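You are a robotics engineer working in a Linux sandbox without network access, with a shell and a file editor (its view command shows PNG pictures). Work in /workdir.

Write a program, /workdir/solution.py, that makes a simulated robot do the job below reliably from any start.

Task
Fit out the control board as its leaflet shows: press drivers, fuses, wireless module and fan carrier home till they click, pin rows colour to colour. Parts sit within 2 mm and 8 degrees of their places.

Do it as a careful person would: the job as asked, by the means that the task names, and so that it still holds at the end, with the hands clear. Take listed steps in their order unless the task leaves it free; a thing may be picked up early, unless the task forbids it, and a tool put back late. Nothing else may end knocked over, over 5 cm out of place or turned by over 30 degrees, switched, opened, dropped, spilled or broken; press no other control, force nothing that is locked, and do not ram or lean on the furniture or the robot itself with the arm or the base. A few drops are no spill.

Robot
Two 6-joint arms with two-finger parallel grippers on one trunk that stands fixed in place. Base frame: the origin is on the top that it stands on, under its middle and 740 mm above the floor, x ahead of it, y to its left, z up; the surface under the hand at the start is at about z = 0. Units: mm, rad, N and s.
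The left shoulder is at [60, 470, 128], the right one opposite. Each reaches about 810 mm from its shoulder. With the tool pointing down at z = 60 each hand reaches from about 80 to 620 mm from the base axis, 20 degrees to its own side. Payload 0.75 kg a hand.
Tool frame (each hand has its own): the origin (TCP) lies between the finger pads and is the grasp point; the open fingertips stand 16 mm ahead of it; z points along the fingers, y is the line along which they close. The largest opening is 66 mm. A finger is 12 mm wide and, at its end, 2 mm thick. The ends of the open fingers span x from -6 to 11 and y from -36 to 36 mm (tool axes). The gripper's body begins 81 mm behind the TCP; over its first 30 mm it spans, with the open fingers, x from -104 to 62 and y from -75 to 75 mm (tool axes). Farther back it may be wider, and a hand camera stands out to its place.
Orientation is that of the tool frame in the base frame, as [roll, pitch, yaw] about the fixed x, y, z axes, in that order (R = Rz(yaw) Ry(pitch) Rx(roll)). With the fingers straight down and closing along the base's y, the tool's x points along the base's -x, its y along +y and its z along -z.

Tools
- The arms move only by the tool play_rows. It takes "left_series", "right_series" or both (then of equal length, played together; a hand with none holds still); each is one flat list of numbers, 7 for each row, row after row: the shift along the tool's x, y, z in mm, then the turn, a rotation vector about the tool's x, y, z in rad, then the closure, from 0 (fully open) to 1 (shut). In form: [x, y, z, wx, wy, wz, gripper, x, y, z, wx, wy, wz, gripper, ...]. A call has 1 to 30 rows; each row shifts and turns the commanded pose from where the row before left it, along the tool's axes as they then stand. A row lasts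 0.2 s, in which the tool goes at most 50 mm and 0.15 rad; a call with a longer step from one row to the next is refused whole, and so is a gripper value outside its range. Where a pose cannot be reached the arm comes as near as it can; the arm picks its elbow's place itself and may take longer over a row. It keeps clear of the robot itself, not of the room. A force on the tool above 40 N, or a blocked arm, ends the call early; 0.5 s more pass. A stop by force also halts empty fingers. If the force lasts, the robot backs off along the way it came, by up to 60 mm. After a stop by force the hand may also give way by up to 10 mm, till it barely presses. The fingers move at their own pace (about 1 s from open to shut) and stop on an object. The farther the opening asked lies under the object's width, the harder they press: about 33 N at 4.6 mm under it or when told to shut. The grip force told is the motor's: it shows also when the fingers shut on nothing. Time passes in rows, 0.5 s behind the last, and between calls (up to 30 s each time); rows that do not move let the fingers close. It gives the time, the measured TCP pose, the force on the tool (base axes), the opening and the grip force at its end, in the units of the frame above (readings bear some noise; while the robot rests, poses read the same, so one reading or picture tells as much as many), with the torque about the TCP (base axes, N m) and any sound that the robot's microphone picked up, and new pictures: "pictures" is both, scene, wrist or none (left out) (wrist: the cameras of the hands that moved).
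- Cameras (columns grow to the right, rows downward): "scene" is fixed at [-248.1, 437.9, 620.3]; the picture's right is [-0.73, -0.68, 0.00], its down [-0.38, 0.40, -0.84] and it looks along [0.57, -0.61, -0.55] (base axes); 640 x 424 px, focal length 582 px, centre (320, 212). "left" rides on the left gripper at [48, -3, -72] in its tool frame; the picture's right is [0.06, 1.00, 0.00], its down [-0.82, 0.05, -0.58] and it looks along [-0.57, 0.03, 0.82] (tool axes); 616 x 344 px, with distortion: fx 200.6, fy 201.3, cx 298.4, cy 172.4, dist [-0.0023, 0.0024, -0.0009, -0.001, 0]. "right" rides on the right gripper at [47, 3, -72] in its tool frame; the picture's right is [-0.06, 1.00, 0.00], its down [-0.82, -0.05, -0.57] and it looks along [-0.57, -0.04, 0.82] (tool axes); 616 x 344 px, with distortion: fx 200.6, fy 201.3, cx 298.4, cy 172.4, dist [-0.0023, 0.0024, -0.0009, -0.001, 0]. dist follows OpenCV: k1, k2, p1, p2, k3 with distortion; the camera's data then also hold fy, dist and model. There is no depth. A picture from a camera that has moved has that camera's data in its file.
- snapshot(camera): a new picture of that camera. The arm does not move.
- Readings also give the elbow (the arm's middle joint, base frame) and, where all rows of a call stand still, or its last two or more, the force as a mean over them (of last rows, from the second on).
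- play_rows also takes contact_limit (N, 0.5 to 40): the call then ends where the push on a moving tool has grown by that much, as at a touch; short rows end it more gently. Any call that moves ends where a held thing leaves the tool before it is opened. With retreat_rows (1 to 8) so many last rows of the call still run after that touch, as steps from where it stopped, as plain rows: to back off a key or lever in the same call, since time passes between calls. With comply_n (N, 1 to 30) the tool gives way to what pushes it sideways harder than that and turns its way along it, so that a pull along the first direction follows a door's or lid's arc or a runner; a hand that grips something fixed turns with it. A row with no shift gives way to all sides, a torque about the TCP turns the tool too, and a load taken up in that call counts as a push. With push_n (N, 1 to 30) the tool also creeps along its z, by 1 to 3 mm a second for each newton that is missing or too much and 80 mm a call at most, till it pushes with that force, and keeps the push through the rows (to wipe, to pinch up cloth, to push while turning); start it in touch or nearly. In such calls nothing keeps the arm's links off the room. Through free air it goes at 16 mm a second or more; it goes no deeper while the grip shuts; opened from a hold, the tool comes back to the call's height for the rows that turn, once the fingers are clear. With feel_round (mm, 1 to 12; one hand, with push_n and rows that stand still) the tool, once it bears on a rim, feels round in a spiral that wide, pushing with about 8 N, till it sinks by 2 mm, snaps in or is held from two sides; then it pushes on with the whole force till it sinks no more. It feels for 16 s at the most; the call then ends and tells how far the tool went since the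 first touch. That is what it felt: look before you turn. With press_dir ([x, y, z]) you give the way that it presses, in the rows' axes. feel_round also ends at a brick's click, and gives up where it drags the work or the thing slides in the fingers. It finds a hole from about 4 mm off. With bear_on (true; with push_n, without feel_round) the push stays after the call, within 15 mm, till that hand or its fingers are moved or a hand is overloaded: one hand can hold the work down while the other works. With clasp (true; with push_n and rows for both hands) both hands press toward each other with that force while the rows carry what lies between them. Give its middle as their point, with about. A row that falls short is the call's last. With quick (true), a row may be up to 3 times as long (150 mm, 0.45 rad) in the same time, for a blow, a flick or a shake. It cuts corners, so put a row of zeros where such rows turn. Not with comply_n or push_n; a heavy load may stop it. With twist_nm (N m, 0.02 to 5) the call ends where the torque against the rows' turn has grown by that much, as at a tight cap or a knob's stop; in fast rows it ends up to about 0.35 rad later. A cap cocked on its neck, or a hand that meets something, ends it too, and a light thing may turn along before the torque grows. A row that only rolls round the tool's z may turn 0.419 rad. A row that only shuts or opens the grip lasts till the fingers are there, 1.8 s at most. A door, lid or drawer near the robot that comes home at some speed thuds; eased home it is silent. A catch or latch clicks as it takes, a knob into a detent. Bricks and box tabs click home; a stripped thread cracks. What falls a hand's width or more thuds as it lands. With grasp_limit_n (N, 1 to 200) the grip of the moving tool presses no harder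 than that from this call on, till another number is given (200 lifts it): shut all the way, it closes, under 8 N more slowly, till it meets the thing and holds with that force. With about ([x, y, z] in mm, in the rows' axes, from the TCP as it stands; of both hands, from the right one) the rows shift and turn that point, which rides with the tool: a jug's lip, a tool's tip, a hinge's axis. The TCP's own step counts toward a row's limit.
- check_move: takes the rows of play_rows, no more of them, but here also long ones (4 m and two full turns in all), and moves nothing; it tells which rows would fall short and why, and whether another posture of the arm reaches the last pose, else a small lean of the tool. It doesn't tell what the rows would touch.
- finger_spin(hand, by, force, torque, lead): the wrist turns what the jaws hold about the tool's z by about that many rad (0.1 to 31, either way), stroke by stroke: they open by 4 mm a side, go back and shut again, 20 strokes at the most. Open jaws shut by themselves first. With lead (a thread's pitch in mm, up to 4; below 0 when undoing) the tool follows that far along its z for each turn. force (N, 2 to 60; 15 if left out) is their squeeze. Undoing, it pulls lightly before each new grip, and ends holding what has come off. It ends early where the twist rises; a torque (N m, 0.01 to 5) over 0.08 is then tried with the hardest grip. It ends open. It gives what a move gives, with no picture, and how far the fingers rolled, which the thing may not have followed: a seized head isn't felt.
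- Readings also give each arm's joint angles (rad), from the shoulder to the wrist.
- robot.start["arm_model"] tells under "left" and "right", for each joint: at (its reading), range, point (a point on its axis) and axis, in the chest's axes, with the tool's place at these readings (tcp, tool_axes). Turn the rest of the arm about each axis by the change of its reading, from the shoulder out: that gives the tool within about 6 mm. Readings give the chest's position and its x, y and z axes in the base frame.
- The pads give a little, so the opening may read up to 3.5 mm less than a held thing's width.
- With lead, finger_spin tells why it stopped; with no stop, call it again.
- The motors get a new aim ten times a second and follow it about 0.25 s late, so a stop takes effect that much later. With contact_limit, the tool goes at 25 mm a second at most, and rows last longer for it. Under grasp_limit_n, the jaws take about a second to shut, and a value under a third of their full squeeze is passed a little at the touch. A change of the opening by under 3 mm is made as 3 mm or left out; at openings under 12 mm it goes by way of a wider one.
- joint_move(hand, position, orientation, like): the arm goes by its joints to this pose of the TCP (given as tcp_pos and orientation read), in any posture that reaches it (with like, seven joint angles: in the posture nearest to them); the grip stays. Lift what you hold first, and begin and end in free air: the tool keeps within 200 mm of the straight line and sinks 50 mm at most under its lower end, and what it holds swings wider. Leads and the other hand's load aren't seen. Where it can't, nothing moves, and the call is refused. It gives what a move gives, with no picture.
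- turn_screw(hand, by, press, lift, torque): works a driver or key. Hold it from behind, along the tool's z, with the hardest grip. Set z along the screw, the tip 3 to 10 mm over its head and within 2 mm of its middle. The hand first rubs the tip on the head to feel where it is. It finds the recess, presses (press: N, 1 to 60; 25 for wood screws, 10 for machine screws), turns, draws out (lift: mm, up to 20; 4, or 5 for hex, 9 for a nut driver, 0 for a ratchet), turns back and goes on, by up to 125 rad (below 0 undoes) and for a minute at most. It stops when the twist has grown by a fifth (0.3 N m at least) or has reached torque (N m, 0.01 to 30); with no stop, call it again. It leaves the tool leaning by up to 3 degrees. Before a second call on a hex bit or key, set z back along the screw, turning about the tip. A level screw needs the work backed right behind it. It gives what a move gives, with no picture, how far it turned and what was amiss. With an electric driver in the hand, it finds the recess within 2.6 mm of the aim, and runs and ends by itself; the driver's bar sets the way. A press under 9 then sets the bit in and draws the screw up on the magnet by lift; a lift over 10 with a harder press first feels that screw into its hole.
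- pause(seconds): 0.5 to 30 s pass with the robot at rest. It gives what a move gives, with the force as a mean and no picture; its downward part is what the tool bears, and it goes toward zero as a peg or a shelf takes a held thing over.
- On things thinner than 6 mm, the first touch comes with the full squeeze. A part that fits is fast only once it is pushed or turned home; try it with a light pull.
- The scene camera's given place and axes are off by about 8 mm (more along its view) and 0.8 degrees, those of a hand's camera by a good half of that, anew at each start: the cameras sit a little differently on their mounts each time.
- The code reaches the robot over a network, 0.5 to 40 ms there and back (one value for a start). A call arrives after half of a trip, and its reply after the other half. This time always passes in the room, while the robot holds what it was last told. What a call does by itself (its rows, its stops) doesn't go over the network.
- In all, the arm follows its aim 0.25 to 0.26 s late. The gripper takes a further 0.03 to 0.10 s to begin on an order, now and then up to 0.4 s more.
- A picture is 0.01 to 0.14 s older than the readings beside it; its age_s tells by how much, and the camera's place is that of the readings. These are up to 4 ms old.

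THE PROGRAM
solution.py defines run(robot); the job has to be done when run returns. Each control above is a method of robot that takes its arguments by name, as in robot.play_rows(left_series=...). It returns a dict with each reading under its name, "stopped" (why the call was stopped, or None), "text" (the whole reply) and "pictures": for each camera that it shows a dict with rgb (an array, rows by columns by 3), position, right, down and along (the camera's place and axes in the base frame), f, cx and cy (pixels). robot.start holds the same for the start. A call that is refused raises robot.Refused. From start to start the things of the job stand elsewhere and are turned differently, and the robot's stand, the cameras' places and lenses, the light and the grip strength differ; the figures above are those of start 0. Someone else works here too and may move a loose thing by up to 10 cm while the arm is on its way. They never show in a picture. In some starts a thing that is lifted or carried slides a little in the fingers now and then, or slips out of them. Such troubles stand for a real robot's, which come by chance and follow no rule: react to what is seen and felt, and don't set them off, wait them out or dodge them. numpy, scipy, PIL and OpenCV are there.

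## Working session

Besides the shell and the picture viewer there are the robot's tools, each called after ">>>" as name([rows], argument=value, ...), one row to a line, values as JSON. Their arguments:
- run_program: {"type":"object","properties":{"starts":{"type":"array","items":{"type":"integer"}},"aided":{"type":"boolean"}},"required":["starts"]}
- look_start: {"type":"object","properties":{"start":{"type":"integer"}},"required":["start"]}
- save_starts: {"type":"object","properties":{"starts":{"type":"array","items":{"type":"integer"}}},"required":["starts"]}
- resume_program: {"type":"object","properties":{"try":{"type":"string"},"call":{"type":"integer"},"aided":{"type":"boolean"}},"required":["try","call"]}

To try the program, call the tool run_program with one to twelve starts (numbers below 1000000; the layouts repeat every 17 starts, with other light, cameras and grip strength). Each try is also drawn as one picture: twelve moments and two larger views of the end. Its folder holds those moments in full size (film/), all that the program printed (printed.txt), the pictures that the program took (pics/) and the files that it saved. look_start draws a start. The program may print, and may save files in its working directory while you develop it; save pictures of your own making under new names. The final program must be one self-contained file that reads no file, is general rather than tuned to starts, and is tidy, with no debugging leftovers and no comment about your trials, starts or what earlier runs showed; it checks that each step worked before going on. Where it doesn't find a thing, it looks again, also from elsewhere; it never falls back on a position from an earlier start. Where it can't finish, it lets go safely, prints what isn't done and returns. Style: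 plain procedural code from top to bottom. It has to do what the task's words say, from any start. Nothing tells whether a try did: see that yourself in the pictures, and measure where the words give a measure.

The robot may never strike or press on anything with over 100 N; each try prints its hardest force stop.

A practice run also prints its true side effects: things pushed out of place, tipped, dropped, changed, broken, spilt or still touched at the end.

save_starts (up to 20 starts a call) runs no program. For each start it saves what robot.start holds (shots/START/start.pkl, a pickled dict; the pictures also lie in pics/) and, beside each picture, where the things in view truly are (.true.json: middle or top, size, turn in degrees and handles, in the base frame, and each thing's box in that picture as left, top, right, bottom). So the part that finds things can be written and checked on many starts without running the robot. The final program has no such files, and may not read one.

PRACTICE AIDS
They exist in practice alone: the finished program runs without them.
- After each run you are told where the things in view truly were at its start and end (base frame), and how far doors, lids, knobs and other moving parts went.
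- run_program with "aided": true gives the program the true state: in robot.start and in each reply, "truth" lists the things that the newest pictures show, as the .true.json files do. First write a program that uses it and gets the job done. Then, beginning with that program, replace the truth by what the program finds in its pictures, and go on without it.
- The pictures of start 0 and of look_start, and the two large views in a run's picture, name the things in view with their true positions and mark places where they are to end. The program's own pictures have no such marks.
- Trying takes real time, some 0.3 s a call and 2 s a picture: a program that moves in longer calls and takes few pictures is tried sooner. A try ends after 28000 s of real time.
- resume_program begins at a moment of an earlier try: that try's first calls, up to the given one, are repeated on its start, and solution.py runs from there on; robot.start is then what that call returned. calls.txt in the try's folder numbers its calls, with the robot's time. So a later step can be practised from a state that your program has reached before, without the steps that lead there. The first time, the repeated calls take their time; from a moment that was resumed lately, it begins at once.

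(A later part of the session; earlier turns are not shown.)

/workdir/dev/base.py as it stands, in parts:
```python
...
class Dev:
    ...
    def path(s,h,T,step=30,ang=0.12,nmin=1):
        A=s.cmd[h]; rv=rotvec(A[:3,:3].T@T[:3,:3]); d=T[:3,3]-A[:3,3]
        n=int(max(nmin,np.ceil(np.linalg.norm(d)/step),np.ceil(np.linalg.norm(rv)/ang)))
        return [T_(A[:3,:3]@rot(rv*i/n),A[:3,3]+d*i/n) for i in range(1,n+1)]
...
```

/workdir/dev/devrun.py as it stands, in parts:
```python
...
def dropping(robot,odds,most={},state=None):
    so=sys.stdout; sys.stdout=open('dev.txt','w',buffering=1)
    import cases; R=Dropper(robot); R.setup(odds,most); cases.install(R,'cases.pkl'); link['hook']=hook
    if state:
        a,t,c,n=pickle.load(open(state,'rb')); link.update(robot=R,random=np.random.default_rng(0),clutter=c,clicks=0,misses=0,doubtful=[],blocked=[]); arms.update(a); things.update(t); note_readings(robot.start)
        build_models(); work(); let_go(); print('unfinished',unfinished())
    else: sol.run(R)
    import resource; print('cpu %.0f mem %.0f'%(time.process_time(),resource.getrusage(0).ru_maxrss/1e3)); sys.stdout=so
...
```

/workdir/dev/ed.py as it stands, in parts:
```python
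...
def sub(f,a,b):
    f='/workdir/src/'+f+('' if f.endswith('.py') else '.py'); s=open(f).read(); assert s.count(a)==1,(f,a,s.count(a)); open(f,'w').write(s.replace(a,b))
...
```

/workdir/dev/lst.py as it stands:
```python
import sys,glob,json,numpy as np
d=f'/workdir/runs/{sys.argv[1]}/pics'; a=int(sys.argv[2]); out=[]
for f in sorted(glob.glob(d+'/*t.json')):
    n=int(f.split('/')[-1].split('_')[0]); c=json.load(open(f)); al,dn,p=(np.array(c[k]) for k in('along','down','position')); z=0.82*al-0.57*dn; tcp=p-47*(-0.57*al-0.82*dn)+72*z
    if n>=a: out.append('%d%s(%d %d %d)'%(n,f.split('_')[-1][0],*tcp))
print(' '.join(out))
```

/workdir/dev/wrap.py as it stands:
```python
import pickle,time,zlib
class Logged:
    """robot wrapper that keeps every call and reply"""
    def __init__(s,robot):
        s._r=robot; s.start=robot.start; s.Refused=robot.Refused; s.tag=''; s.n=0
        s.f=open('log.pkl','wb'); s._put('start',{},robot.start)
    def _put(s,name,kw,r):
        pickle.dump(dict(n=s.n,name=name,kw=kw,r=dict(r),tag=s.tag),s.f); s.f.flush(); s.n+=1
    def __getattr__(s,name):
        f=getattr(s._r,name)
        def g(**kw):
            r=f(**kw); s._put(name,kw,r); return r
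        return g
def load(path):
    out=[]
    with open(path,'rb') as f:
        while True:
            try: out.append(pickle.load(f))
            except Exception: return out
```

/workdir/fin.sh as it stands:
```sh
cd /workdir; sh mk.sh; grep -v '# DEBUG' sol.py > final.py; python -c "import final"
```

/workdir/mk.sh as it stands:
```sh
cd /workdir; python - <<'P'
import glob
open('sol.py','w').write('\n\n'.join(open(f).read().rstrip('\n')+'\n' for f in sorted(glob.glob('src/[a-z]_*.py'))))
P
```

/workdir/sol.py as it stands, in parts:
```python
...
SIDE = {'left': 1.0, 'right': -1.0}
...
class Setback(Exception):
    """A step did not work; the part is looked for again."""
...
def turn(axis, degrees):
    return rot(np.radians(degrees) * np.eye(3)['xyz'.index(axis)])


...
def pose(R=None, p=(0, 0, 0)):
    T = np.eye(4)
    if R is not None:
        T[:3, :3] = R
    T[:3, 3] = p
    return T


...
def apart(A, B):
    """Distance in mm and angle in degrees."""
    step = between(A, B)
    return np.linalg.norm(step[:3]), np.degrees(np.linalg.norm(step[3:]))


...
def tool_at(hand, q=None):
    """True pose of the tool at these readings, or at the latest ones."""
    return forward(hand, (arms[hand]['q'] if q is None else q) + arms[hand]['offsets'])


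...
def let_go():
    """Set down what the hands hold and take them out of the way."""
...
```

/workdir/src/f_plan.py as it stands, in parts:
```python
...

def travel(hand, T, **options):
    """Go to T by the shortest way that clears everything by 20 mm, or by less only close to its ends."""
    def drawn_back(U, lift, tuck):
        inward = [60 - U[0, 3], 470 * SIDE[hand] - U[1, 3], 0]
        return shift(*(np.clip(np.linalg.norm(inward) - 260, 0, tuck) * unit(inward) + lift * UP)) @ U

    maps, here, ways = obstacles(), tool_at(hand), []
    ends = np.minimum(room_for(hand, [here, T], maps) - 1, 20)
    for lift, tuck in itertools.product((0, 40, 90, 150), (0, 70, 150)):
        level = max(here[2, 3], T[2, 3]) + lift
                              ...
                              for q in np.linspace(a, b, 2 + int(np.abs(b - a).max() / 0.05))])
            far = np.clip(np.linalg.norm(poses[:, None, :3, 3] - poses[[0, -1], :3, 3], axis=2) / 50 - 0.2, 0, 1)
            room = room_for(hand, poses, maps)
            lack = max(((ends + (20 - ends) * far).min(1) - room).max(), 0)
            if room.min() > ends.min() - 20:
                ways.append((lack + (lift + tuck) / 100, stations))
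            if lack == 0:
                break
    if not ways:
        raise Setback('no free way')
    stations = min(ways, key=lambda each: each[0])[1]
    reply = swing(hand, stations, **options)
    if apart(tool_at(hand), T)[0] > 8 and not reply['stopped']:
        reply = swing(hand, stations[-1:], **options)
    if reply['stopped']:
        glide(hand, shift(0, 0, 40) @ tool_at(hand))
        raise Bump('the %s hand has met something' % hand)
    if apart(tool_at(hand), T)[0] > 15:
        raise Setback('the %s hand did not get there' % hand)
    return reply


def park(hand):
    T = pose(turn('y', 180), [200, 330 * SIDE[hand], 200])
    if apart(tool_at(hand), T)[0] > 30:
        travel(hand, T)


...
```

```bash
cd /workdir/dev; python - <<'P'
from ed import *
sub('f_plan.py',"""def travel(hand, T, **options):
""","""def parking(hand):
    return pose(turn('y', 180), [200, 330 * SIDE[hand], 200])


def travel(hand, T, **options):
""")
sub('f_plan.py',"""    if not ways:
        raise Setback('no free way')
""","""    if not ways:
        if min(apart(U, parking(hand))[0] for U in (here, T)) <= 30:
            raise Setback('no free way')
        park(hand)
        return travel(hand, T, **options)
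""")
sub('f_plan.py',"""    T = pose(turn('y', 180), [200, 330 * SIDE[hand], 200])
    if apart(tool_at(hand), T)[0] > 30:
        travel(hand, T)
""","""    if apart(tool_at(hand), parking(hand))[0] > 30:
        travel(hand, parking(hand))
""")
P
cd /workdir; sh mk.sh; cat res.sh; sed -n 36,95p src/f_plan.py; grep -n "def resume" -A12 dev/devrun.py
```

```text
# usage: res.sh run call [odds]
cat > /workdir/solution.py <<P
import sys; sys.path[:0]=['/workdir','/workdir/dev']
import devrun
def run(robot): devrun.dropping(robot,${3:-{'*':0\}},{'carrier':9},'/workdir/runs/$1/state_$2.pkl')
P


def backed(T, distance):
    return T @ shift(0, 0, -distance)


def parking(hand):
    return pose(turn('y', 180), [200, 330 * SIDE[hand], 200])


def travel(hand, T, **options):
    """Go to T by the shortest way that clears everything by 20 mm, or by less only close to its ends."""
    def drawn_back(U, lift, tuck):
        inward = [60 - U[0, 3], 470 * SIDE[hand] - U[1, 3], 0]
        return shift(*(np.clip(np.linalg.norm(inward) - 260, 0, tuck) * unit(inward) + lift * UP)) @ U

    maps, here, ways = obstacles(), tool_at(hand), []
    ends = np.minimum(room_for(hand, [here, T], maps) - 1, 20)
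    for lift, tuck in itertools.product((0, 40, 90, 150), (0, 70, 150)):
        level = max(here[2, 3], T[2, 3]) + lift
        via = [drawn_back(U, share * (level - U[2, 3]), share * tuck) for U, share in
               ((here, 0.3), (here, 1), (T, 1), (T, 0.3))] if lift else []
        if all(joint_room(hand, U) > 0.02 for U in via) and (lift or not tuck):
            stations = [joints_for(hand, U) for U in via + [T]]
            poses = np.array([tool_at(hand, q) for a, b in zip([arms[hand]['q']] + stations, stations)
                              for q in np.linspace(a, b, 2 + int(np.abs(b - a).max() / 0.05))])
            far = np.clip(np.linalg.norm(poses[:, None, :3, 3] - poses[[0, -1], :3, 3], axis=2) / 50 - 0.2, 0, 1)
            room = room_for(hand, poses, maps)
            lack = max(((ends + (20 - ends) * far).min(1) - room).max(), 0)
            if room.min() > ends.min() - 20:
                ways.append((lack + (lift + tuck) / 100, stations))
            if lack == 0:
                break
    if not ways:
        if min(apart(U, parking(hand))[0] for U in (here, T)) <= 30:
            raise Setback('no free way')
        park(hand)
        return travel(hand, T, **options)
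    stations = min(ways, key=lambda each: each[0])[1]
    reply = swing(hand, stations, **options)
    if apart(tool_at(hand), T)[0] > 8 and not reply['stopped']:
        reply = swing(hand, stations[-1:], **options)
    if reply['stopped']:
        glide(hand, shift(0, 0, 40) @ tool_at(hand))
        raise Bump('the %s hand has met something' % hand)
    if apart(tool_at(hand), T)[0] > 15:
        raise Setback('the %s hand did not get there' % hand)
    return reply


def park(hand):
    if apart(tool_at(hand), parking(hand))[0] > 30:
        travel(hand, parking(hand))


# ---------------------------------------------------------------- grips

# Closing axis, height of the middle on the part, width, how far the fingertips' leading corners pass the middle, use:
# 'seat' from the part's top, 'pass' from elsewhere so that the top stays free, 'move' only to move it.
DRIVER_GRIPS = [(1, 11, 11.2, 3, 'seat'), (0, 11, 14.9, 3, 'seat'), (0, 1.5, 20.3, 4.5, 'pass'),
```

```bash
cd /workdir; cat > solution.py <<'P'
import sys; sys.path[:0]=['/workdir','/workdir/dev']
import devrun,sol
def run(robot):
    w=devrun.work
    def both(): sol.let_go(); w()
    devrun.work=both
    devrun.dropping(robot,{'*':0},{'carrier':9},'/workdir/runs/043_start3420/state_183.pkl')
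P
```

```text
(no output)
```

>>> resume_program(try="043_start3420", call=183, aided=true)

```text
start 3420: the program ran to its end; ended at 1116 s after 234 calls; force stops 0; side effects: none; picture: runs/044_start3420/film.png
truly, at the start (base frame, mm): blue motor driver middle [413.0, 16.0, 7.0], turned 66.0 degrees; blue motor driver middle [152.0, 54.0, 7.0], turned -49.0 degrees; blue motor driver middle [411.0, 101.0, 7.0], turned 135.0 degrees; red fuse middle [206.0, 170.0, 3.0], turned 74.0 degrees; yellow fuse middle [311.0, -69.0, 9.0], turned 42.0 degrees; wireless module middle [336.0, 10.0, 11.0], turned 126.0 degrees; fan carrier middle [387.0, -164.0, 24.0], turned -73.0 degrees; spare gear middle [281.0, 234.0, 25.0], turned -90.0 degrees; cover nut middle [281.0, 379.0, 97.0], turned -90.0 degrees; extruder cover middle [281.0, 424.0, 85.0], turned -90.0 degrees; stripped gear middle [281.0, 413.0, 68.0], turned -84.0 degrees; cover nut middle [281.0, 469.0, 97.0], turned -90.0 degrees; board leaflet middle [570.0, -143.0, 133.0], turned -88.0 degrees; extruder leaflet middle [585.0, 424.0, 133.0], turned -90.0 degrees
truly, at the end (base frame, mm): blue motor driver middle [299.0, -159.0, 25.0], turned -89.0 degrees; blue motor driver middle [299.0, -125.0, 26.0], turned -89.0 degrees; red fuse middle [254.0, -124.0, 23.0], turned 90.0 degrees; yellow fuse middle [254.0, -160.0, 23.0], turned 90.0 degrees; wireless module middle [255.0, -222.0, 21.0], turned -90.0 degrees; fan carrier middle [299.0, -176.0, 32.0], turned -90.0 degrees; cover nut middle [281.0, 379.0, 97.0], turned -90.0 degrees; extruder cover middle [281.0, 424.0, 85.0], turned -90.0 degrees; stripped gear middle [281.0, 413.0, 68.0], turned -84.0 degrees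; cover nut middle [281.0, 469.0, 97.0], turned -90.0 degrees; spare gear middle [281.0, 234.0, 25.0], turned -90.0 degrees; extruder leaflet middle [585.0, 424.0, 133.0], turned -90.0 degrees; board leaflet middle [570.0, -143.0, 133.0], turned -88.0 degrees
```

```bash
cd /workdir; grep -v "^   carrier\|^   load\|^   board\|^   relocate\|^   sure\|^   offered" runs/044_start3420/dev.txt | cut -c1-150 | head -24; tail -4 runs/044_start3420/dev.txt; sh fin.sh && cp final.py solution.py; wc -l solution.py; grep -n "DEBUG\|hook\|print(" solution.py
```

```text
   set down right [170.   3.  11.] [ 0. -0. -1.]
== driver E 0 call 8 cpu 9
   grip left pass 1 3.0 5 [ 0.  0. -1.] [168.   5.  22.]
   grip left pass 1 3.0 5 [ 0.  0. -1.] [169.   8.  22.]
   at [ 0.45  0.55 -0.16  0.   -0.01  0.  ] [-2.5 11.8  0.4]
   gap left 14.1 15.3 32.9 [-3.7 12.9  0.9]
   gap right 13.8 14.9 32.8 [-1.9 -0.7  4.7]
   over [ 0.34  0.1   6.49  0.31 -0.23  0.02]
   HEARD ['heard: snap']
   STOPPED right stopped in row 5 (right hand): it sank and bears again, or is held from two sides; the commanded pose is now the measured one 13.8 [ 
   push 20 ['h: [-0.2, 0.3, -5.6]'] [ 1.1 -0.6  6.3] 13.8
   now [ 1.15  0.82 -2.87  0.79 -0.84  0.17]
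== 10 A fuse 0 call 40 cpu 14
   grip left pass 1 1.0 5 [-0. -0. -1.] [198. 172.  17.]
   grip left pass 1 1.0 5 [ 0.  0. -1.] [197. 172.  16.]
   at [-0.4   0.03  0.24  0.   -0.   -0.  ] [-0.2 -1.1 10. ]
   gap left 17.9 19 32.9 [-1.1 -1.1  9.7]
   gap right 3.8 4.85 33.4 [-4.2 -9.   2.7]
   over [ 0.1  -0.23  7.05 -0.01 -0.09  0.02]
   HEARD ['heard: snap']
   STOPPED right stopped in row 5 (right hand): it sank and bears again, or is held from two sides; the commanded pose is now the measured one 3.8 [-1
   push 20 ['h: [0.0, -0.4, -5.8]'] [-1.3 -0.8  1.8] 3.8
   now [ 0.1  -1.39 -1.9  -0.55  0.    0.21]
== 20 A fuse 0 call 71 cpu 18
   push 20 ['h: [0.4, -0.9, -8.9]'] [-1.5 -0.6  1.6] 39.0
   now [-0.77 -0.44 -0.19 -0.72  0.85 -0.39]
unfinished []
cpu 124 mem 339
2046 solution.py
1997:            print('%s hand: %s' % (hand, mishap))
2032:            print('%s: %s' % (name, mishap))
2043:        print(mishap)
2046:    print('not done: ' + ', '.join(left) if left else 'all parts are home')
```

>>> run_program(starts=[3426,3427,3428,3429,3430,3431])

```text
start 3426: the program ran to its end; ended at 648 s after 286 calls; force stops 0; side effects: none; picture: runs/045_start3426/film.png
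truly, at the start (base frame, mm): blue motor driver middle [421.0, 214.0, 7.0], turned 64.0 degrees; blue motor driver middle [191.0, -95.0, 7.0], turned 8.0 degrees; blue motor driver middle [162.0, 20.0, 7.0], turned 158.0 degrees; gold motor driver middle [293.0, 17.0, 10.0], turned -127.0 degrees; red fuse middle [116.0, 74.0, 3.0], turned 73.0 degrees; yellow fuse middle [217.0, 25.0, 3.0], turned -131.0 degrees; wireless module middle [474.0, 88.0, 7.0], turned 94.0 degrees; fan carrier middle [221.0, -325.0, 24.0], turned -36.0 degrees; spare gear middle [331.0, 284.0, 25.0], turned -90.0 degrees; cover nut middle [331.0, 429.0, 97.0], turned -90.0 degrees; board leaflet middle [545.0, -203.0, 133.0], turned -97.0 degrees; extruder cover middle [331.0, 474.0, 85.0], turned -90.0 degrees; stripped gear middle [331.0, 463.0, 68.0], turned -84.0 degrees; cover nut middle [331.0, 519.0, 97.0], turned -90.0 degrees
truly, at the end (base frame, mm): red fuse middle [304.0, -74.0, 23.0], turned 90.0 degrees; yellow fuse middle [304.0, -110.0, 23.0], turned 90.0 degrees; wireless module middle [305.0, -172.0, 21.0], turned -90.0 degrees; fan carrier middle [349.0, -126.0, 32.0], turned 90.0 degrees; extruder cover middle [331.0, 474.0, 85.0], turned -90.0 degrees; spare gear middle [331.0, 284.0, 25.0], turned -90.0 degrees; cover nut middle [331.0, 519.0, 97.0], turned -90.0 degrees; board leaflet middle [545.0, -203.0, 133.0], turned -97.0 degrees
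all parts are home

start 3427: the program ran to its end; ended at 676 s after 288 calls; force stops 0; side effects: none; picture: runs/045_start3427/film.png
truly, at the start (base frame, mm): blue motor driver middle [175.0, -140.0, 7.0], turned -111.0 degrees; blue motor driver middle [442.0, -158.0, 7.0], turned 15.0 degrees; blue motor driver middle [459.0, 51.0, 7.0], turned 95.0 degrees; gold motor driver middle [151.0, -20.0, 7.0], turned -89.0 degrees; red fuse middle [242.0, -54.0, 3.0], turned -50.0 degrees; yellow fuse middle [236.0, 6.0, 3.0], turned 95.0 degrees; wireless module middle [424.0, -41.0, 7.0], turned 65.0 degrees; fan carrier middle [322.0, -360.0, 24.0], turned -167.0 degrees; spare gear middle [331.0, 284.0, 25.0], turned -90.0 degrees; board leaflet middle [594.0, -47.0, 133.0], turned -88.0 degrees; cover nut middle [331.0, 428.0, 97.0], turned -90.0 degrees; stripped gear middle [331.0, 463.0, 68.0], turned -84.0 degrees; extruder cover middle [331.0, 474.0, 85.0], turned -90.0 degrees; cover nut middle [331.0, 518.0, 97.0], turned -90.0 degrees
truly, at the end (base frame, mm): blue motor driver middle [349.0, -76.0, 25.0], turned -90.0 degrees; red fuse middle [304.0, -74.0, 23.0], turned 90.0 degrees; yellow fuse middle [304.0, -110.0, 23.0], turned 90.0 degrees; wireless module middle [305.0, -172.0, 21.0], turned -90.0 degrees; fan carrier middle [349.0, -126.0, 32.0], turned -90.0 degrees; cover nut middle [331.0, 428.0, 97.0], turned -90.0 degrees; extruder cover middle [331.0, 474.0, 85.0], turned -90.0 degrees; spare gear middle [331.0, 284.0, 25.0], turned -90.0 degrees; stripped gear middle [331.0, 463.0, 68.0], turned -84.0 degrees; cover nut middle [331.0, 518.0, 97.0], turned -90.0 degrees
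all parts are home

start 3428: the program ran to its end; ended at 756 s after 314 calls; force stops 0; side effects: none; picture: runs/045_start3428/film.png
truly, at the start (base frame, mm): blue motor driver middle [179.0, -75.0, 7.0], turned -132.0 degrees; blue motor driver middle [241.0, 4.0, 7.0], turned 14.0 degrees; blue motor driver middle [219.0, 91.0, 7.0], turned 28.0 degrees; gold motor driver middle [431.0, 132.0, 7.0], turned -57.0 degrees; red fuse middle [399.0, 8.0, 3.0], turned -154.0 degrees; yellow fuse middle [506.0, 82.0, 3.0], turned 108.0 degrees; wireless module middle [238.0, -42.0, 7.0], turned 130.0 degrees; fan carrier middle [431.0, -228.0, 24.0], turned -113.0 degrees; spare gear middle [331.0, 284.0, 25.0], turned -90.0 degrees; board leaflet middle [608.0, -204.0, 133.0], turned -89.0 degrees; extruder cover middle [331.0, 474.0, 85.0], turned -90.0 degrees; cover nut middle [331.0, 518.0, 97.0], turned -90.0 degrees
truly, at the end (base frame, mm): blue motor driver middle [349.0, -75.0, 25.0], turned -90.0 degrees; blue motor driver middle [349.0, -110.0, 25.0], turned -90.0 degrees; red fuse middle [304.0, -74.0, 23.0], turned 90.0 degrees; yellow fuse middle [304.0, -110.0, 23.0], turned 90.0 degrees; wireless module middle [305.0, -172.0, 21.0], turned -90.0 degrees; fan carrier middle [349.0, -126.0, 32.0], turned 90.0 degrees; cover nut middle [331.0, 428.0, 97.0], turned -90.0 degrees; extruder cover middle [331.0, 474.0, 85.0], turned -90.0 degrees; stripped gear middle [331.0, 463.0, 68.0], turned -84.0 degrees; spare gear middle [331.0, 284.0, 25.0], turned -90.0 degrees; board leaflet middle [608.0, -204.0, 133.0], turned -89.0 degrees
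wireless module: the wireless module is not where it was
fan carrier: it slipped from the right hand
all parts are home

start 3429: the program ran to its end; ended at 642 s after 290 calls; force stops 0; side effects: none; picture: runs/045_start3429/film.png
truly, at the start (base frame, mm): blue motor driver middle [471.0, -138.0, 7.0], turned 65.0 degrees; blue motor driver middle [451.0, 173.0, 7.0], turned -91.0 degrees; blue motor driver middle [378.0, -46.0, 7.0], turned 168.0 degrees; gold motor driver middle [264.0, 34.0, 7.0], turned 134.0 degrees; red fuse middle [224.0, 93.0, 3.0], turned -46.0 degrees; yellow fuse middle [499.0, 107.0, 3.0], turned -137.0 degrees; wireless module middle [435.0, -226.0, 7.0], turned 77.0 degrees; fan carrier middle [202.0, -187.0, 24.0], turned -60.0 degrees; spare gear middle [331.0, 234.0, 25.0], turned -90.0 degrees; board leaflet middle [615.0, -245.0, 133.0], turned -87.0 degrees; stripped gear middle [331.0, 413.0, 68.0], turned -84.0 degrees
truly, at the end (base frame, mm): red fuse middle [304.0, -124.0, 23.0], turned 90.0 degrees; yellow fuse middle [304.0, -160.0, 23.0], turned 90.0 degrees; wireless module middle [306.0, -222.0, 21.0], turned -90.0 degrees; fan carrier middle [349.0, -176.0, 32.0], turned 90.0 degrees; cover nut middle [331.0, 379.0, 97.0], turned -90.0 degrees; extruder cover middle [331.0, 424.0, 85.0], turned -90.0 degrees; stripped gear middle [331.0, 413.0, 68.0], turned -84.0 degrees; cover nut middle [331.0, 469.0, 97.0], turned -90.0 degrees; spare gear middle [331.0, 234.0, 25.0], turned -90.0 degrees; board leaflet middle [615.0, -245.0, 133.0], turned -87.0 degrees
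all parts are home

start 3430: the program ran to its end; ended at 792 s after 342 calls; force stops 0; side effects: none; picture: runs/045_start3430/film.png
truly, at the start (base frame, mm): blue motor driver middle [99.0, 72.0, 7.0], turned 105.0 degrees; blue motor driver middle [260.0, 31.0, 7.0], turned 168.0 degrees; blue motor driver middle [435.0, -229.0, 7.0], turned -28.0 degrees; gold motor driver middle [259.0, 251.0, 7.0], turned -169.0 degrees; red fuse middle [438.0, 8.0, 3.0], turned -72.0 degrees; yellow fuse middle [219.0, -123.0, 3.0], turned 118.0 degrees; wireless module middle [390.0, 186.0, 9.0], turned -108.0 degrees; fan carrier middle [285.0, -318.0, 24.0], turned 17.0 degrees; spare gear middle [331.0, 284.0, 25.0], turned -90.0 degrees; board leaflet middle [593.0, -141.0, 133.0], turned -92.0 degrees; cover nut middle [331.0, 429.0, 97.0], turned -90.0 degrees; stripped gear middle [331.0, 463.0, 68.0], turned -84.0 degrees; extruder cover middle [331.0, 474.0, 85.0], turned -90.0 degrees
truly, at the end (base frame, mm): blue motor driver middle [349.0, -75.0, 25.0], turned -90.0 degrees; red fuse middle [304.0, -74.0, 23.0], turned 90.0 degrees; yellow fuse middle [304.0, -110.0, 23.0], turned 90.0 degrees; wireless module middle [306.0, -172.0, 21.0], turned -90.0 degrees; fan carrier middle [349.0, -126.0, 32.0], turned 90.0 degrees; spare gear middle [331.0, 284.0, 25.0], turned -90.0 degrees; board leaflet middle [593.0, -141.0, 133.0], turned -92.0 degrees
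driver X: the driver X is not where it was
all parts are home

start 3431: the program ran to its end; ended at 667 s after 296 calls; force stops 1, the hardest at 47 N; side effects: none; picture: runs/045_start3431/film.png
truly, at the start (base frame, mm): blue motor driver middle [266.0, -71.0, 11.0], turned 80.0 degrees; blue motor driver middle [404.0, -138.0, 7.0], turned 44.0 degrees; blue motor driver middle [372.0, -233.0, 7.0], turned 102.0 degrees; gold motor driver middle [286.0, -35.0, 17.0], turned -39.0 degrees; red fuse middle [149.0, -277.0, 3.0], turned -147.0 degrees; yellow fuse middle [379.0, 21.0, 3.0], turned -108.0 degrees; wireless module middle [117.0, -219.0, 7.0], turned 51.0 degrees; fan carrier middle [333.0, -482.0, 24.0], turned -91.0 degrees; spare gear middle [281.0, 184.0, 25.0], turned -90.0 degrees; board leaflet middle [557.0, -237.0, 133.0], turned -84.0 degrees; stripped gear middle [281.0, 363.0, 68.0], turned -84.0 degrees; extruder cover middle [281.0, 374.0, 85.0], turned -90.0 degrees
truly, at the end (base frame, mm): red fuse middle [254.0, -174.0, 23.0], turned 90.0 degrees; yellow fuse middle [254.0, -210.0, 23.0], turned 90.0 degrees; wireless module middle [256.0, -272.0, 21.0], turned -90.0 degrees; fan carrier middle [299.0, -226.0, 32.0], turned -90.0 degrees; cover nut middle [281.0, 329.0, 97.0], turned -90.0 degrees; extruder cover middle [281.0, 374.0, 85.0], turned -90.0 degrees; spare gear middle [281.0, 184.0, 25.0], turned -90.0 degrees; board leaflet middle [557.0, -237.0, 133.0], turned -84.0 degrees; extruder leaflet middle [585.0, 374.0, 133.0], turned -90.0 degrees
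all parts are home
```

```bash
cd /workdir/dev; cat seen.py | head -30; python seen.py 045 3426:349:-126 3427:349:-126 3428:349:-126 3429:349:-176 3430:349:-126 3431:299:-226
```

```text
# crops of each driver just after its release, from the program's own pictures: seen.py RUN start:x:y ...
import sys,glob,json,numpy as np,cv2
rows=[]
for spec in sys.argv[2:]:
    s,x,y=spec.split(':'); d=f'/workdir/runs/{sys.argv[1]}_start{s}/pics'; P=[]
    for f in sorted(glob.glob(d+'/*_right.json')):
        c=json.load(open(f)); a,dn,r,p=(np.array(c[k]) for k in('along','down','right','position'))
        z=0.82*a-0.57*dn; xx=-0.57*a-0.82*dn
        P.append((f,c,p-47*xx+72*z,z))
    row=[]
    for dy in (51,17,-17,-51):
        goal=np.array([float(x),float(y)+dy,27.])
        def off(e):
            v=goal-e[2]; along=v@e[3]; return np.linalg.norm(v-along*e[3]),along
        c=[e for e in P if off(e)[0]<11 and 30<off(e)[1]<62 and e[3][2]<-0.8]
        if not c: row.append(np.zeros((190,280,3),np.uint8)); continue
        f,cam,_,_=c[-1]; im=cv2.imread(f.replace('.json','.png')); v=goal-cam['position']
        u=int(cam['cx']+cam['f']*(v@cam['right'])/(v@cam['along'])); w=int(cam['cy']+cam['f']*(v@cam['down'])/(v@cam['along']))
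        im=cv2.getRectSubPix(im,(70,48),(u,w)); im=cv2.resize(im,(280,190),interpolation=cv2.INTER_CUBIC)
        im=np.ascontiguousarray(im[::-1,::-1]) if cam['down'][2]>0 else im
        side=np.array(cam['position'])-goal
        cv2.putText(im,'%s #%s from %s'%(s,f.split('/')[-1][:3],('+x' if side[0]>0 else '-x') if abs(side[0])>abs(side[1]) else ('+y' if side[1]>0 else '-y')),(2,14),0,0.5,(0,255,255),1); row.append(im)
    rows.append(np.hstack(row))
cv2.imwrite('/workdir/v/seen.png',np.vstack(rows))
```

>>> run_program(starts=[3432,3433,3434,3435,3436,3437])

```text
start 3432: the program ran to its end; ended at 629 s after 289 calls; force stops 0; side effects: none; picture: runs/046_start3432/film.png
truly, at the start (base frame, mm): blue motor driver middle [325.0, 212.0, 7.0], turned -155.0 degrees; blue motor driver middle [155.0, 74.0, 7.0], turned -69.0 degrees; blue motor driver middle [241.0, -211.0, 7.0], turned -163.0 degrees; gold motor driver middle [425.0, 4.0, 7.0], turned -113.0 degrees; red fuse middle [426.0, 139.0, 3.0], turned 119.0 degrees; yellow fuse middle [243.0, 151.0, 3.0], turned -150.0 degrees; wireless module middle [418.0, -170.0, 7.0], turned -43.0 degrees; fan carrier middle [296.0, -374.0, 24.0], turned -99.0 degrees; spare gear middle [331.0, 284.0, 25.0], turned -90.0 degrees; cover nut middle [331.0, 428.0, 97.0], turned -90.0 degrees; board leaflet middle [598.0, -67.0, 133.0], turned -89.0 degrees; stripped gear middle [331.0, 463.0, 68.0], turned -84.0 degrees; extruder cover middle [331.0, 474.0, 85.0], turned -90.0 degrees
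truly, at the end (base frame, mm): blue motor driver middle [349.0, -76.0, 26.0], turned -90.0 degrees; red fuse middle [304.0, -74.0, 23.0], turned 90.0 degrees; yellow fuse middle [304.0, -110.0, 23.0], turned 90.0 degrees; wireless module middle [305.0, -172.0, 21.0], turned -90.0 degrees; fan carrier middle [348.0, -126.0, 33.0], turned -90.0 degrees; spare gear middle [331.0, 284.0, 25.0], turned -90.0 degrees
all parts are home

start 3433: the program ran to its end; ended at 625 s after 289 calls; force stops 0; side effects: none; picture: runs/046_start3433/film.png
truly, at the start (base frame, mm): blue motor driver middle [38.0, 129.0, 7.0], turned 55.0 degrees; blue motor driver middle [395.0, 241.0, 7.0], turned 172.0 degrees; blue motor driver middle [197.0, 53.0, 7.0], turned -159.0 degrees; gold motor driver middle [449.0, 182.0, 7.0], turned 177.0 degrees; red fuse middle [359.0, -32.0, 3.0], turned 31.0 degrees; yellow fuse middle [368.0, 74.0, 3.0], turned -116.0 degrees; wireless module middle [379.0, -116.0, 7.0], turned -30.0 degrees; fan carrier middle [292.0, -217.0, 24.0], turned -19.0 degrees; board leaflet middle [534.0, -212.0, 133.0], turned -90.0 degrees; spare gear middle [281.0, 234.0, 25.0], turned -90.0 degrees; cover nut middle [281.0, 378.0, 97.0], turned -90.0 degrees; stripped gear middle [281.0, 413.0, 68.0], turned -84.0 degrees; extruder cover middle [281.0, 424.0, 85.0], turned -90.0 degrees; cover nut middle [281.0, 468.0, 97.0], turned -90.0 degrees; extruder leaflet middle [585.0, 424.0, 133.0], turned -90.0 degrees
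truly, at the end (base frame, mm): red fuse middle [254.0, -124.0, 23.0], turned 90.0 degrees; yellow fuse middle [254.0, -160.0, 23.0], turned 90.0 degrees; wireless module middle [255.0, -223.0, 21.0], turned -90.0 degrees; fan carrier middle [299.0, -176.0, 32.0], turned 90.0 degrees; extruder cover middle [281.0, 424.0, 85.0], turned -90.0 degrees; stripped gear middle [281.0, 413.0, 68.0], turned -84.0 degrees; spare gear middle [281.0, 234.0, 25.0], turned -90.0 degrees; board leaflet middle [534.0, -212.0, 133.0], turned -90.0 degrees; extruder leaflet middle [585.0, 424.0, 133.0], turned -90.0 degrees
all parts are home

start 3434: the program ran to its end; ended at 657 s after 297 calls; force stops 0; side effects: none; picture: runs/046_start3434/film.png
truly, at the start (base frame, mm): blue motor driver middle [349.0, 172.0, 7.0], turned 131.0 degrees; blue motor driver middle [338.0, 102.0, 12.0], turned 83.0 degrees; blue motor driver middle [422.0, 72.0, 7.0], turned 20.0 degrees; gold motor driver middle [379.0, -125.0, 7.0], turned 155.0 degrees; yellow fuse middle [380.0, 122.0, 3.0], turned -27.0 degrees; wireless module middle [369.0, -2.0, 7.0], turned -88.0 degrees; fan carrier middle [307.0, -359.0, 24.0], turned 28.0 degrees; spare gear middle [281.0, 234.0, 25.0], turned -90.0 degrees; board leaflet middle [568.0, -167.0, 133.0], turned -87.0 degrees; cover nut middle [281.0, 378.0, 97.0], turned -90.0 degrees; extruder cover middle [281.0, 424.0, 85.0], turned -90.0 degrees; stripped gear middle [281.0, 413.0, 68.0], turned -84.0 degrees; extruder leaflet middle [585.0, 424.0, 133.0], turned -90.0 degrees
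truly, at the end (base frame, mm): red fuse middle [254.0, -124.0, 23.0], turned 90.0 degrees; yellow fuse middle [254.0, -160.0, 23.0], turned 90.0 degrees; wireless module middle [255.0, -223.0, 21.0], turned -90.0 degrees; fan carrier middle [299.0, -176.0, 32.0], turned 90.0 degrees; cover nut middle [281.0, 378.0, 97.0], turned -90.0 degrees; extruder cover middle [281.0, 424.0, 85.0], turned -90.0 degrees; stripped gear middle [281.0, 413.0, 68.0], turned -84.0 degrees; cover nut middle [281.0, 468.0, 97.0], turned -90.0 degrees; spare gear middle [281.0, 234.0, 25.0], turned -90.0 degrees; extruder leaflet middle [585.0, 424.0, 133.0], turned -90.0 degrees; board leaflet middle [568.0, -167.0, 133.0], turned -87.0 degrees
all parts are home

start 3435: the program ran to its end; ended at 626 s after 272 calls; force stops 1, the hardest at 43 N; side effects: none; picture: runs/046_start3435/film.png
truly, at the start (base frame, mm): blue motor driver middle [153.0, 74.0, 7.0], turned -175.0 degrees; blue motor driver middle [376.0, -240.0, 7.0], turned -145.0 degrees; blue motor driver middle [175.0, -58.0, 7.0], turned -100.0 degrees; gold motor driver middle [369.0, -97.0, 7.0], turned 141.0 degrees; red fuse middle [388.0, 113.0, 3.0], turned 90.0 degrees; yellow fuse middle [431.0, 187.0, 3.0], turned 172.0 degrees; wireless module middle [201.0, 28.0, 7.0], turned 84.0 degrees; fan carrier middle [143.0, -232.0, 24.0], turned -48.0 degrees; board leaflet middle [547.0, -138.0, 133.0], turned -99.0 degrees; spare gear middle [281.0, 234.0, 25.0], turned -90.0 degrees; cover nut middle [281.0, 379.0, 97.0], turned -90.0 degrees; extruder cover middle [281.0, 424.0, 85.0], turned -90.0 degrees; stripped gear middle [281.0, 413.0, 68.0], turned -84.0 degrees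; cover nut middle [281.0, 469.0, 97.0], turned -90.0 degrees; extruder leaflet middle [585.0, 424.0, 133.0], turned -90.0 degrees
truly, at the end (base frame, mm): blue motor driver middle [299.0, -159.0, 25.0], turned -90.0 degrees; red fuse middle [254.0, -124.0, 23.0], turned 90.0 degrees; yellow fuse middle [254.0, -160.0, 23.0], turned 90.0 degrees; wireless module middle [256.0, -222.0, 21.0], turned -90.0 degrees; fan carrier middle [299.0, -176.0, 32.0], turned 90.0 degrees; cover nut middle [281.0, 379.0, 97.0], turned -90.0 degrees; extruder cover middle [281.0, 424.0, 85.0], turned -90.0 degrees; stripped gear middle [281.0, 413.0, 68.0], turned -84.0 degrees; spare gear middle [281.0, 234.0, 25.0], turned -90.0 degrees; extruder leaflet middle [585.0, 424.0, 133.0], turned -90.0 degrees; board leaflet middle [547.0, -138.0, 133.0], turned -99.0 degrees
all parts are home

start 3436: the program ran to its end; ended at 669 s after 309 calls; force stops 0; side effects: none; picture: runs/046_start3436/film.png
truly, at the start (base frame, mm): blue motor driver middle [190.0, 152.0, 7.0], turned 27.0 degrees; blue motor driver middle [252.0, -21.0, 7.0], turned 129.0 degrees; blue motor driver middle [438.0, 159.0, 7.0], turned -90.0 degrees; gold motor driver middle [438.0, -160.0, 7.0], turned 92.0 degrees; red fuse middle [465.0, -89.0, 3.0], turned -102.0 degrees; yellow fuse middle [200.0, -75.0, 3.0], turned -41.0 degrees; wireless module middle [430.0, 102.0, 7.0], turned 124.0 degrees; fan carrier middle [386.0, -299.0, 24.0], turned -124.0 degrees; spare gear middle [331.0, 284.0, 25.0], turned -90.0 degrees; board leaflet middle [615.0, -104.0, 133.0], turned -94.0 degrees; cover nut middle [331.0, 429.0, 97.0], turned -90.0 degrees; stripped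 gear middle [331.0, 463.0, 68.0], turned -84.0 degrees; extruder cover middle [331.0, 474.0, 85.0], turned -90.0 degrees
truly, at the end (base frame, mm): blue motor driver middle [349.0, -75.0, 25.0], turned -90.0 degrees; red fuse middle [304.0, -74.0, 23.0], turned 90.0 degrees; yellow fuse middle [304.0, -110.0, 23.0], turned 90.0 degrees; wireless module middle [306.0, -172.0, 21.0], turned -90.0 degrees; fan carrier middle [349.0, -126.0, 32.0], turned -90.0 degrees; cover nut middle [331.0, 429.0, 97.0], turned -90.0 degrees; extruder cover middle [331.0, 474.0, 85.0], turned -90.0 degrees; spare gear middle [331.0, 284.0, 25.0], turned -90.0 degrees
all parts are home

start 3437: the program ran to its end; ended at 789 s after 318 calls; force stops 0; side effects: none; picture: runs/046_start3437/film.png
truly, at the start (base frame, mm): blue motor driver middle [413.0, 15.0, 7.0], turned 66.0 degrees; blue motor driver middle [152.0, 54.0, 7.0], turned -49.0 degrees; blue motor driver middle [411.0, 101.0, 7.0], turned 135.0 degrees; gold motor driver middle [137.0, -88.0, 7.0], turned 76.0 degrees; red fuse middle [206.0, 170.0, 3.0], turned 74.0 degrees; yellow fuse middle [311.0, -69.0, 9.0], turned 42.0 degrees; wireless module middle [336.0, 10.0, 11.0], turned 126.0 degrees; fan carrier middle [387.0, -164.0, 24.0], turned -73.0 degrees; spare gear middle [281.0, 234.0, 25.0], turned -90.0 degrees; board leaflet middle [570.0, -143.0, 133.0], turned -88.0 degrees; extruder leaflet middle [585.0, 424.0, 133.0], turned -90.0 degrees
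truly, at the end (base frame, mm): blue motor driver middle [299.0, -159.0, 26.0], turned -90.0 degrees; red fuse middle [254.0, -124.0, 23.0], turned 90.0 degrees; yellow fuse middle [254.0, -160.0, 23.0], turned -90.0 degrees; wireless module middle [255.0, -222.0, 21.0], turned -90.0 degrees; fan carrier middle [299.0, -176.0, 32.0], turned 90.0 degrees; cover nut middle [281.0, 378.0, 97.0], turned -90.0 degrees; extruder cover middle [281.0, 424.0, 85.0], turned -90.0 degrees; spare gear middle [281.0, 234.0, 25.0], turned -90.0 degrees; extruder leaflet middle [585.0, 424.0, 133.0], turned -90.0 degrees; board leaflet middle [570.0, -143.0, 133.0], turned -88.0 degrees
driver Y: the left hand did not get there
driver E: the driver E is not where it was
all parts are home
```

View /workdir/v/seen.png

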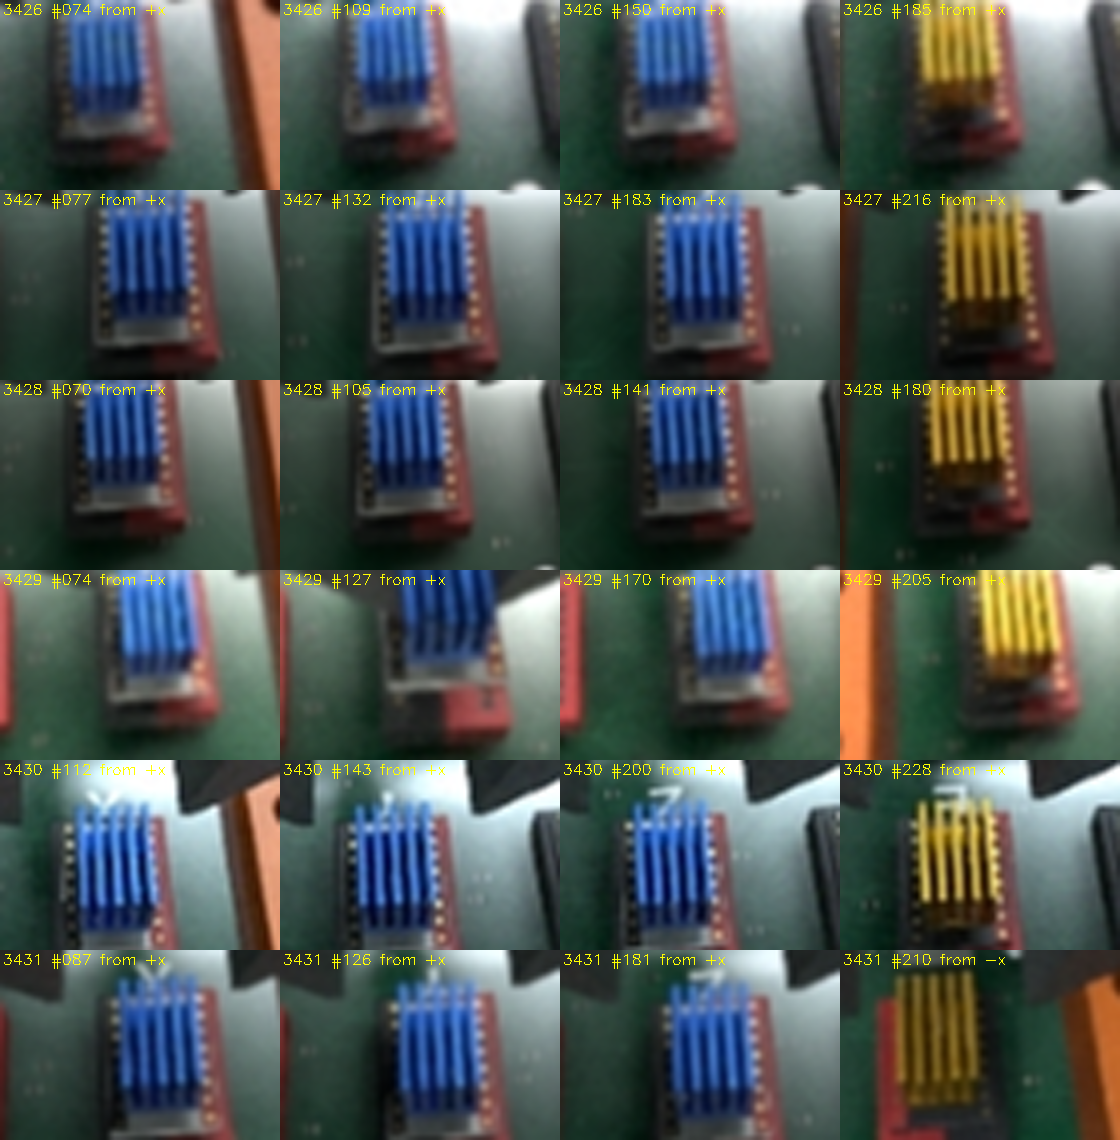

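```bash
cd /workdir/dev; python seen.py 046 3432:349:-126 3433:299:-176 3434:299:-176 3435:299:-176 3436:349:-126 3437:299:-176; python lst.py 045_start3429 100; python lst.py 045_start3431 180
```

```text
100l(217 -5 84) 101l(217 -3 47) 110l(228 9 69) 111r(260 -53 114) 112r(252 -30 93) 121l(237 37 83) 122r(249 -17 81) 126r(340 -161 80) 127r(342 -163 62) 135r(340 -163 77) 137l(378 -33 52) 138l(367 -44 80) 140l(375 -43 44) 141l(373 -43 42) 148l(227 9 74) 150r(257 -50 120) 151r(249 -30 101) 157l(236 33 94) 158r(246 -17 89) 162r(341 -196 79) 163r(342 -195 61) 170r(341 -197 75) 173l(272 39 56) 174l(252 46 76) 175l(258 41 49) 182l(244 5 74) 184r(273 -51 115) 185r(267 -28 95) 190l(256 30 94) 191r(261 -15 86) 195r(341 -230 79) 196r(342 -230 61) 205r(342 -229 75) 208l(213 103 48) 209l(221 90 81) 210l(220 93 42) 218l(246 7 76) 219r(274 -50 117) 220r(268 -24 95) 229l(255 33 93) 230r(257 -12 83) 232r(301 -126 74) 233r(300 -127 60) 244r(301 -126 72) 246l(486 93 44) 247l(498 106 82) 248l(498 105 46) 255l(244 8 68) 256r(273 -46 108) 257r(263 -25 85) 265l(250 37 77) 266r(256 -9 74) 268r(299 -160 76) 270r(301 -160 57) 278r(301 -159 75) 279r(392 -228 71) 280r(434 -224 89) 281r(432 -226 52) 290l(256 34 91) 291r(261 -13 82) 293r(300 -226 77) 294r(301 -227 58) 303r(301 -227 71) 312r(166 -218 90) 313r(199 -191 123) 314r(196 -194 85) 318r(345 -174 100) 320r(344 -175 85) 330r(345 -177 99)
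181r(294 -239 75) 182r(300 -44 66) 183r(287 -29 94) 184r(280 -37 56) 185r(280 -35 61) 186r(276 -32 65) 196l(180 44 72) 197r(186 -8 72) 199r(299 -272 80) 200r(299 -271 62) 210r(298 -275 75) 212r(167 -259 53) 214r(143 -267 80) 215r(143 -269 43) 226r(168 12 41) 229l(191 14 46) 230l(192 15 45) 231l(180 2 81) 232l(177 5 35) 233l(177 3 36) 238l(176 12 60) 240r(200 -43 94) 241r(193 -20 74) 245l(187 38 80) 246r(186 -7 64) 248r(251 -168 70) 249r(250 -165 56) 260r(250 -166 71) 262l(384 38 47) 263l(380 20 75) 264l(379 23 39) 273l(178 9 62) 274r(188 -57 80) 275r(180 -30 63) 279l(192 28 88) 280r(178 -12 57) 282r(254 -202 72) 283r(253 -202 54) 292r(251 -203 71) 293r(131 -226 58) 294r(116 -209 87) 295r(114 -210 50) 300l(192 30 88) 302r(180 -12 59) 304r(252 -271 71) 305r(253 -270 54) 312r(253 -271 69) 320r(282 -478 110) 321r(334 -479 119) 322r(333 -478 81) 329r(299 -220 96) 330r(299 -220 78) 338r(297 -219 95)
```

View /workdir/v/seen.png

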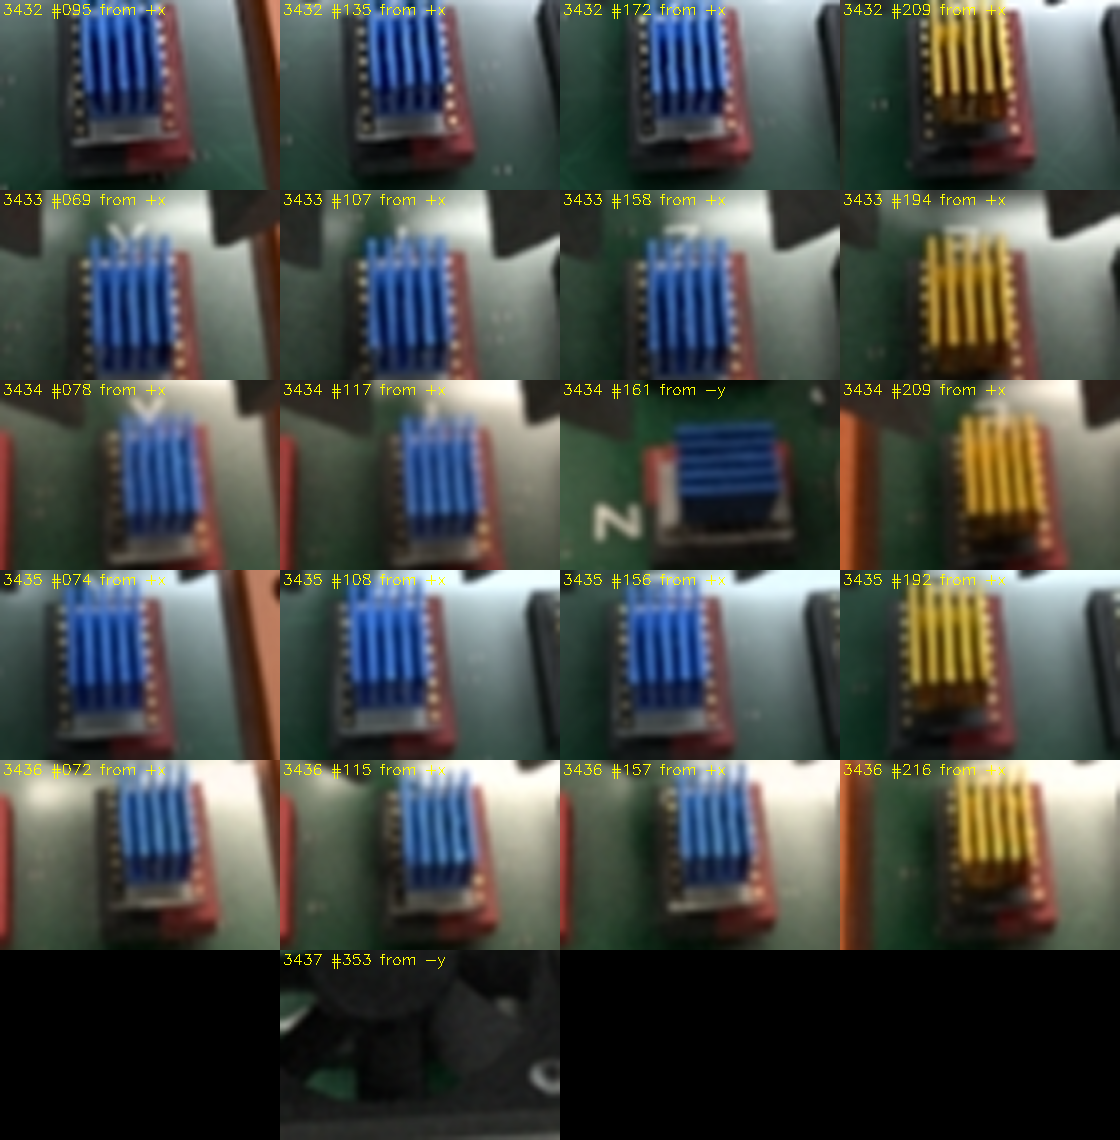

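```bash
cd /workdir/dev; python lst.py 046_start3437 20; python lst.py 046_start3434 140 | cut -c1-300; cat /workdir/runs/046_start3437/printed.txt
```

```text
20r(402 -156 164) 21r(229 -174 82) 23r(279 -197 95) 24r(276 -175 97) 26r(280 -166 95) 29l(213 58 86) 30l(280 95 96) 32l(280 52 109) 33l(274 58 107) 35l(169 66 58) 37l(140 54 86) 38l(140 54 49) 45l(193 9 68) 46r(210 -59 102) 48r(205 -35 88) 55l(204 34 86) 57r(201 -22 75) 61r(289 -118 79) 62r(289 -118 60) 71r(289 -118 74) 73l(385 23 54) 75l(408 4 83) 76l(406 5 33) 77l(405 6 33) 81l(383 23 59) 82l(409 3 85) 83l(405 6 32) 84l(408 4 43) 85l(407 5 42) 98l(194 7 69) 99r(212 -56 107) 101r(205 -34 83) 109l(201 35 84) 110r(202 -20 73) 114r(288 -153 81) 115r(289 -152 63) 123r(287 -152 75) 126l(386 81 46) 127l(385 81 47) 128l(400 106 75) 129l(401 106 81) 130l(407 100 49) 139l(193 8 73) 140r(213 -48 111) 141r(205 -27 90) 150l(204 35 92) 151r(200 -15 77) 155r(288 -187 79) 156r(289 -186 61) 162r(287 -188 76) 165l(158 -92 58) 166l(128 -100 80) 168l(216 94 178) 169l(280 435 176) 170l(302 202 169) 172l(287 287 172) 173l(407 157 172) 174l(358 -27 167) 176r(203 -31 161) 177r(325 -323 158) 178r(318 -229 164) 179r(304 -235 166) 182r(401 -153 160) 183r(228 -173 82) 185r(280 -199 96) 186r(275 -176 99) 187r(278 -167 95) 189l(216 57 86) 190l(279 96 95) 191l(281 51 108) 193l(274 59 107) 194l(107 -84 71) 195l(84 -80 32) 197l(85 -82 39) 198l(84 -82 34) 199l(84 -81 34) 215l(180 63 46) 216l(175 45 64) 218l(163 18 87) 219l(165 20 49) 223l(193 10 69) 224r(210 -59 104) 225r(204 -33 83) 233l(200 40 84) 234r(198 -20 72) 237r(288 -221 80) 238r(289 -219 64) 246r(287 -220 75) 248l(211 191 55) 249l(199 164 80) 250l(199 167 44) 260l(198 5 72) 261r(215 -46 104) 262r(209 -28 82) 270l(208 30 89) 271r(197 -9 73) 273r(246 -113 74) 274r(248 -113 59) 282r(247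 -113 73) 284l(278 -80 51) 285l(274 -29 71) 286l(291 -47 44) 287l(290 -51 45) 295l(195 15 134) 297r(204 -69 148) 298r(202 -39 138) 303l(198 48 142) 304r(199 -22 133) 306r(250 -151 74) 307r(248 -150 57) 314r(247 -149 71) 315r(340 6 63) 317r(377 -7 79) 318r(355 9 57) 327l(198 45 74) 328r(190 -4 81) 330r(244 -208 76) 331r(245 -210 57) 341r(243 -200 65) 342r(343 -170 101) 343r(384 -161 121) 344r(384 -162 85) 352r(294 -166 99) 353r(293 -167 83) 361r(291 -167 97)
145l(187 37 169) 146r(179 -17 201) 148r(296 -187 77) 149r(297 -187 60) 161r(296 -191 78) 162r(382 -130 55) 163r(384 -129 82) 165r(384 -128 46) 176r(181 -17 49) 179l(171 -32 48) 180l(171 -30 46) 181l(186 -18 74) 182l(186 -21 81) 183l(186 -20 48) 188l(173 10 53) 189r(212 -54 100) 190r(203 -26 83) 195l
driver Y: the left hand did not get there
driver E: the driver E is not where it was
all parts are home
```

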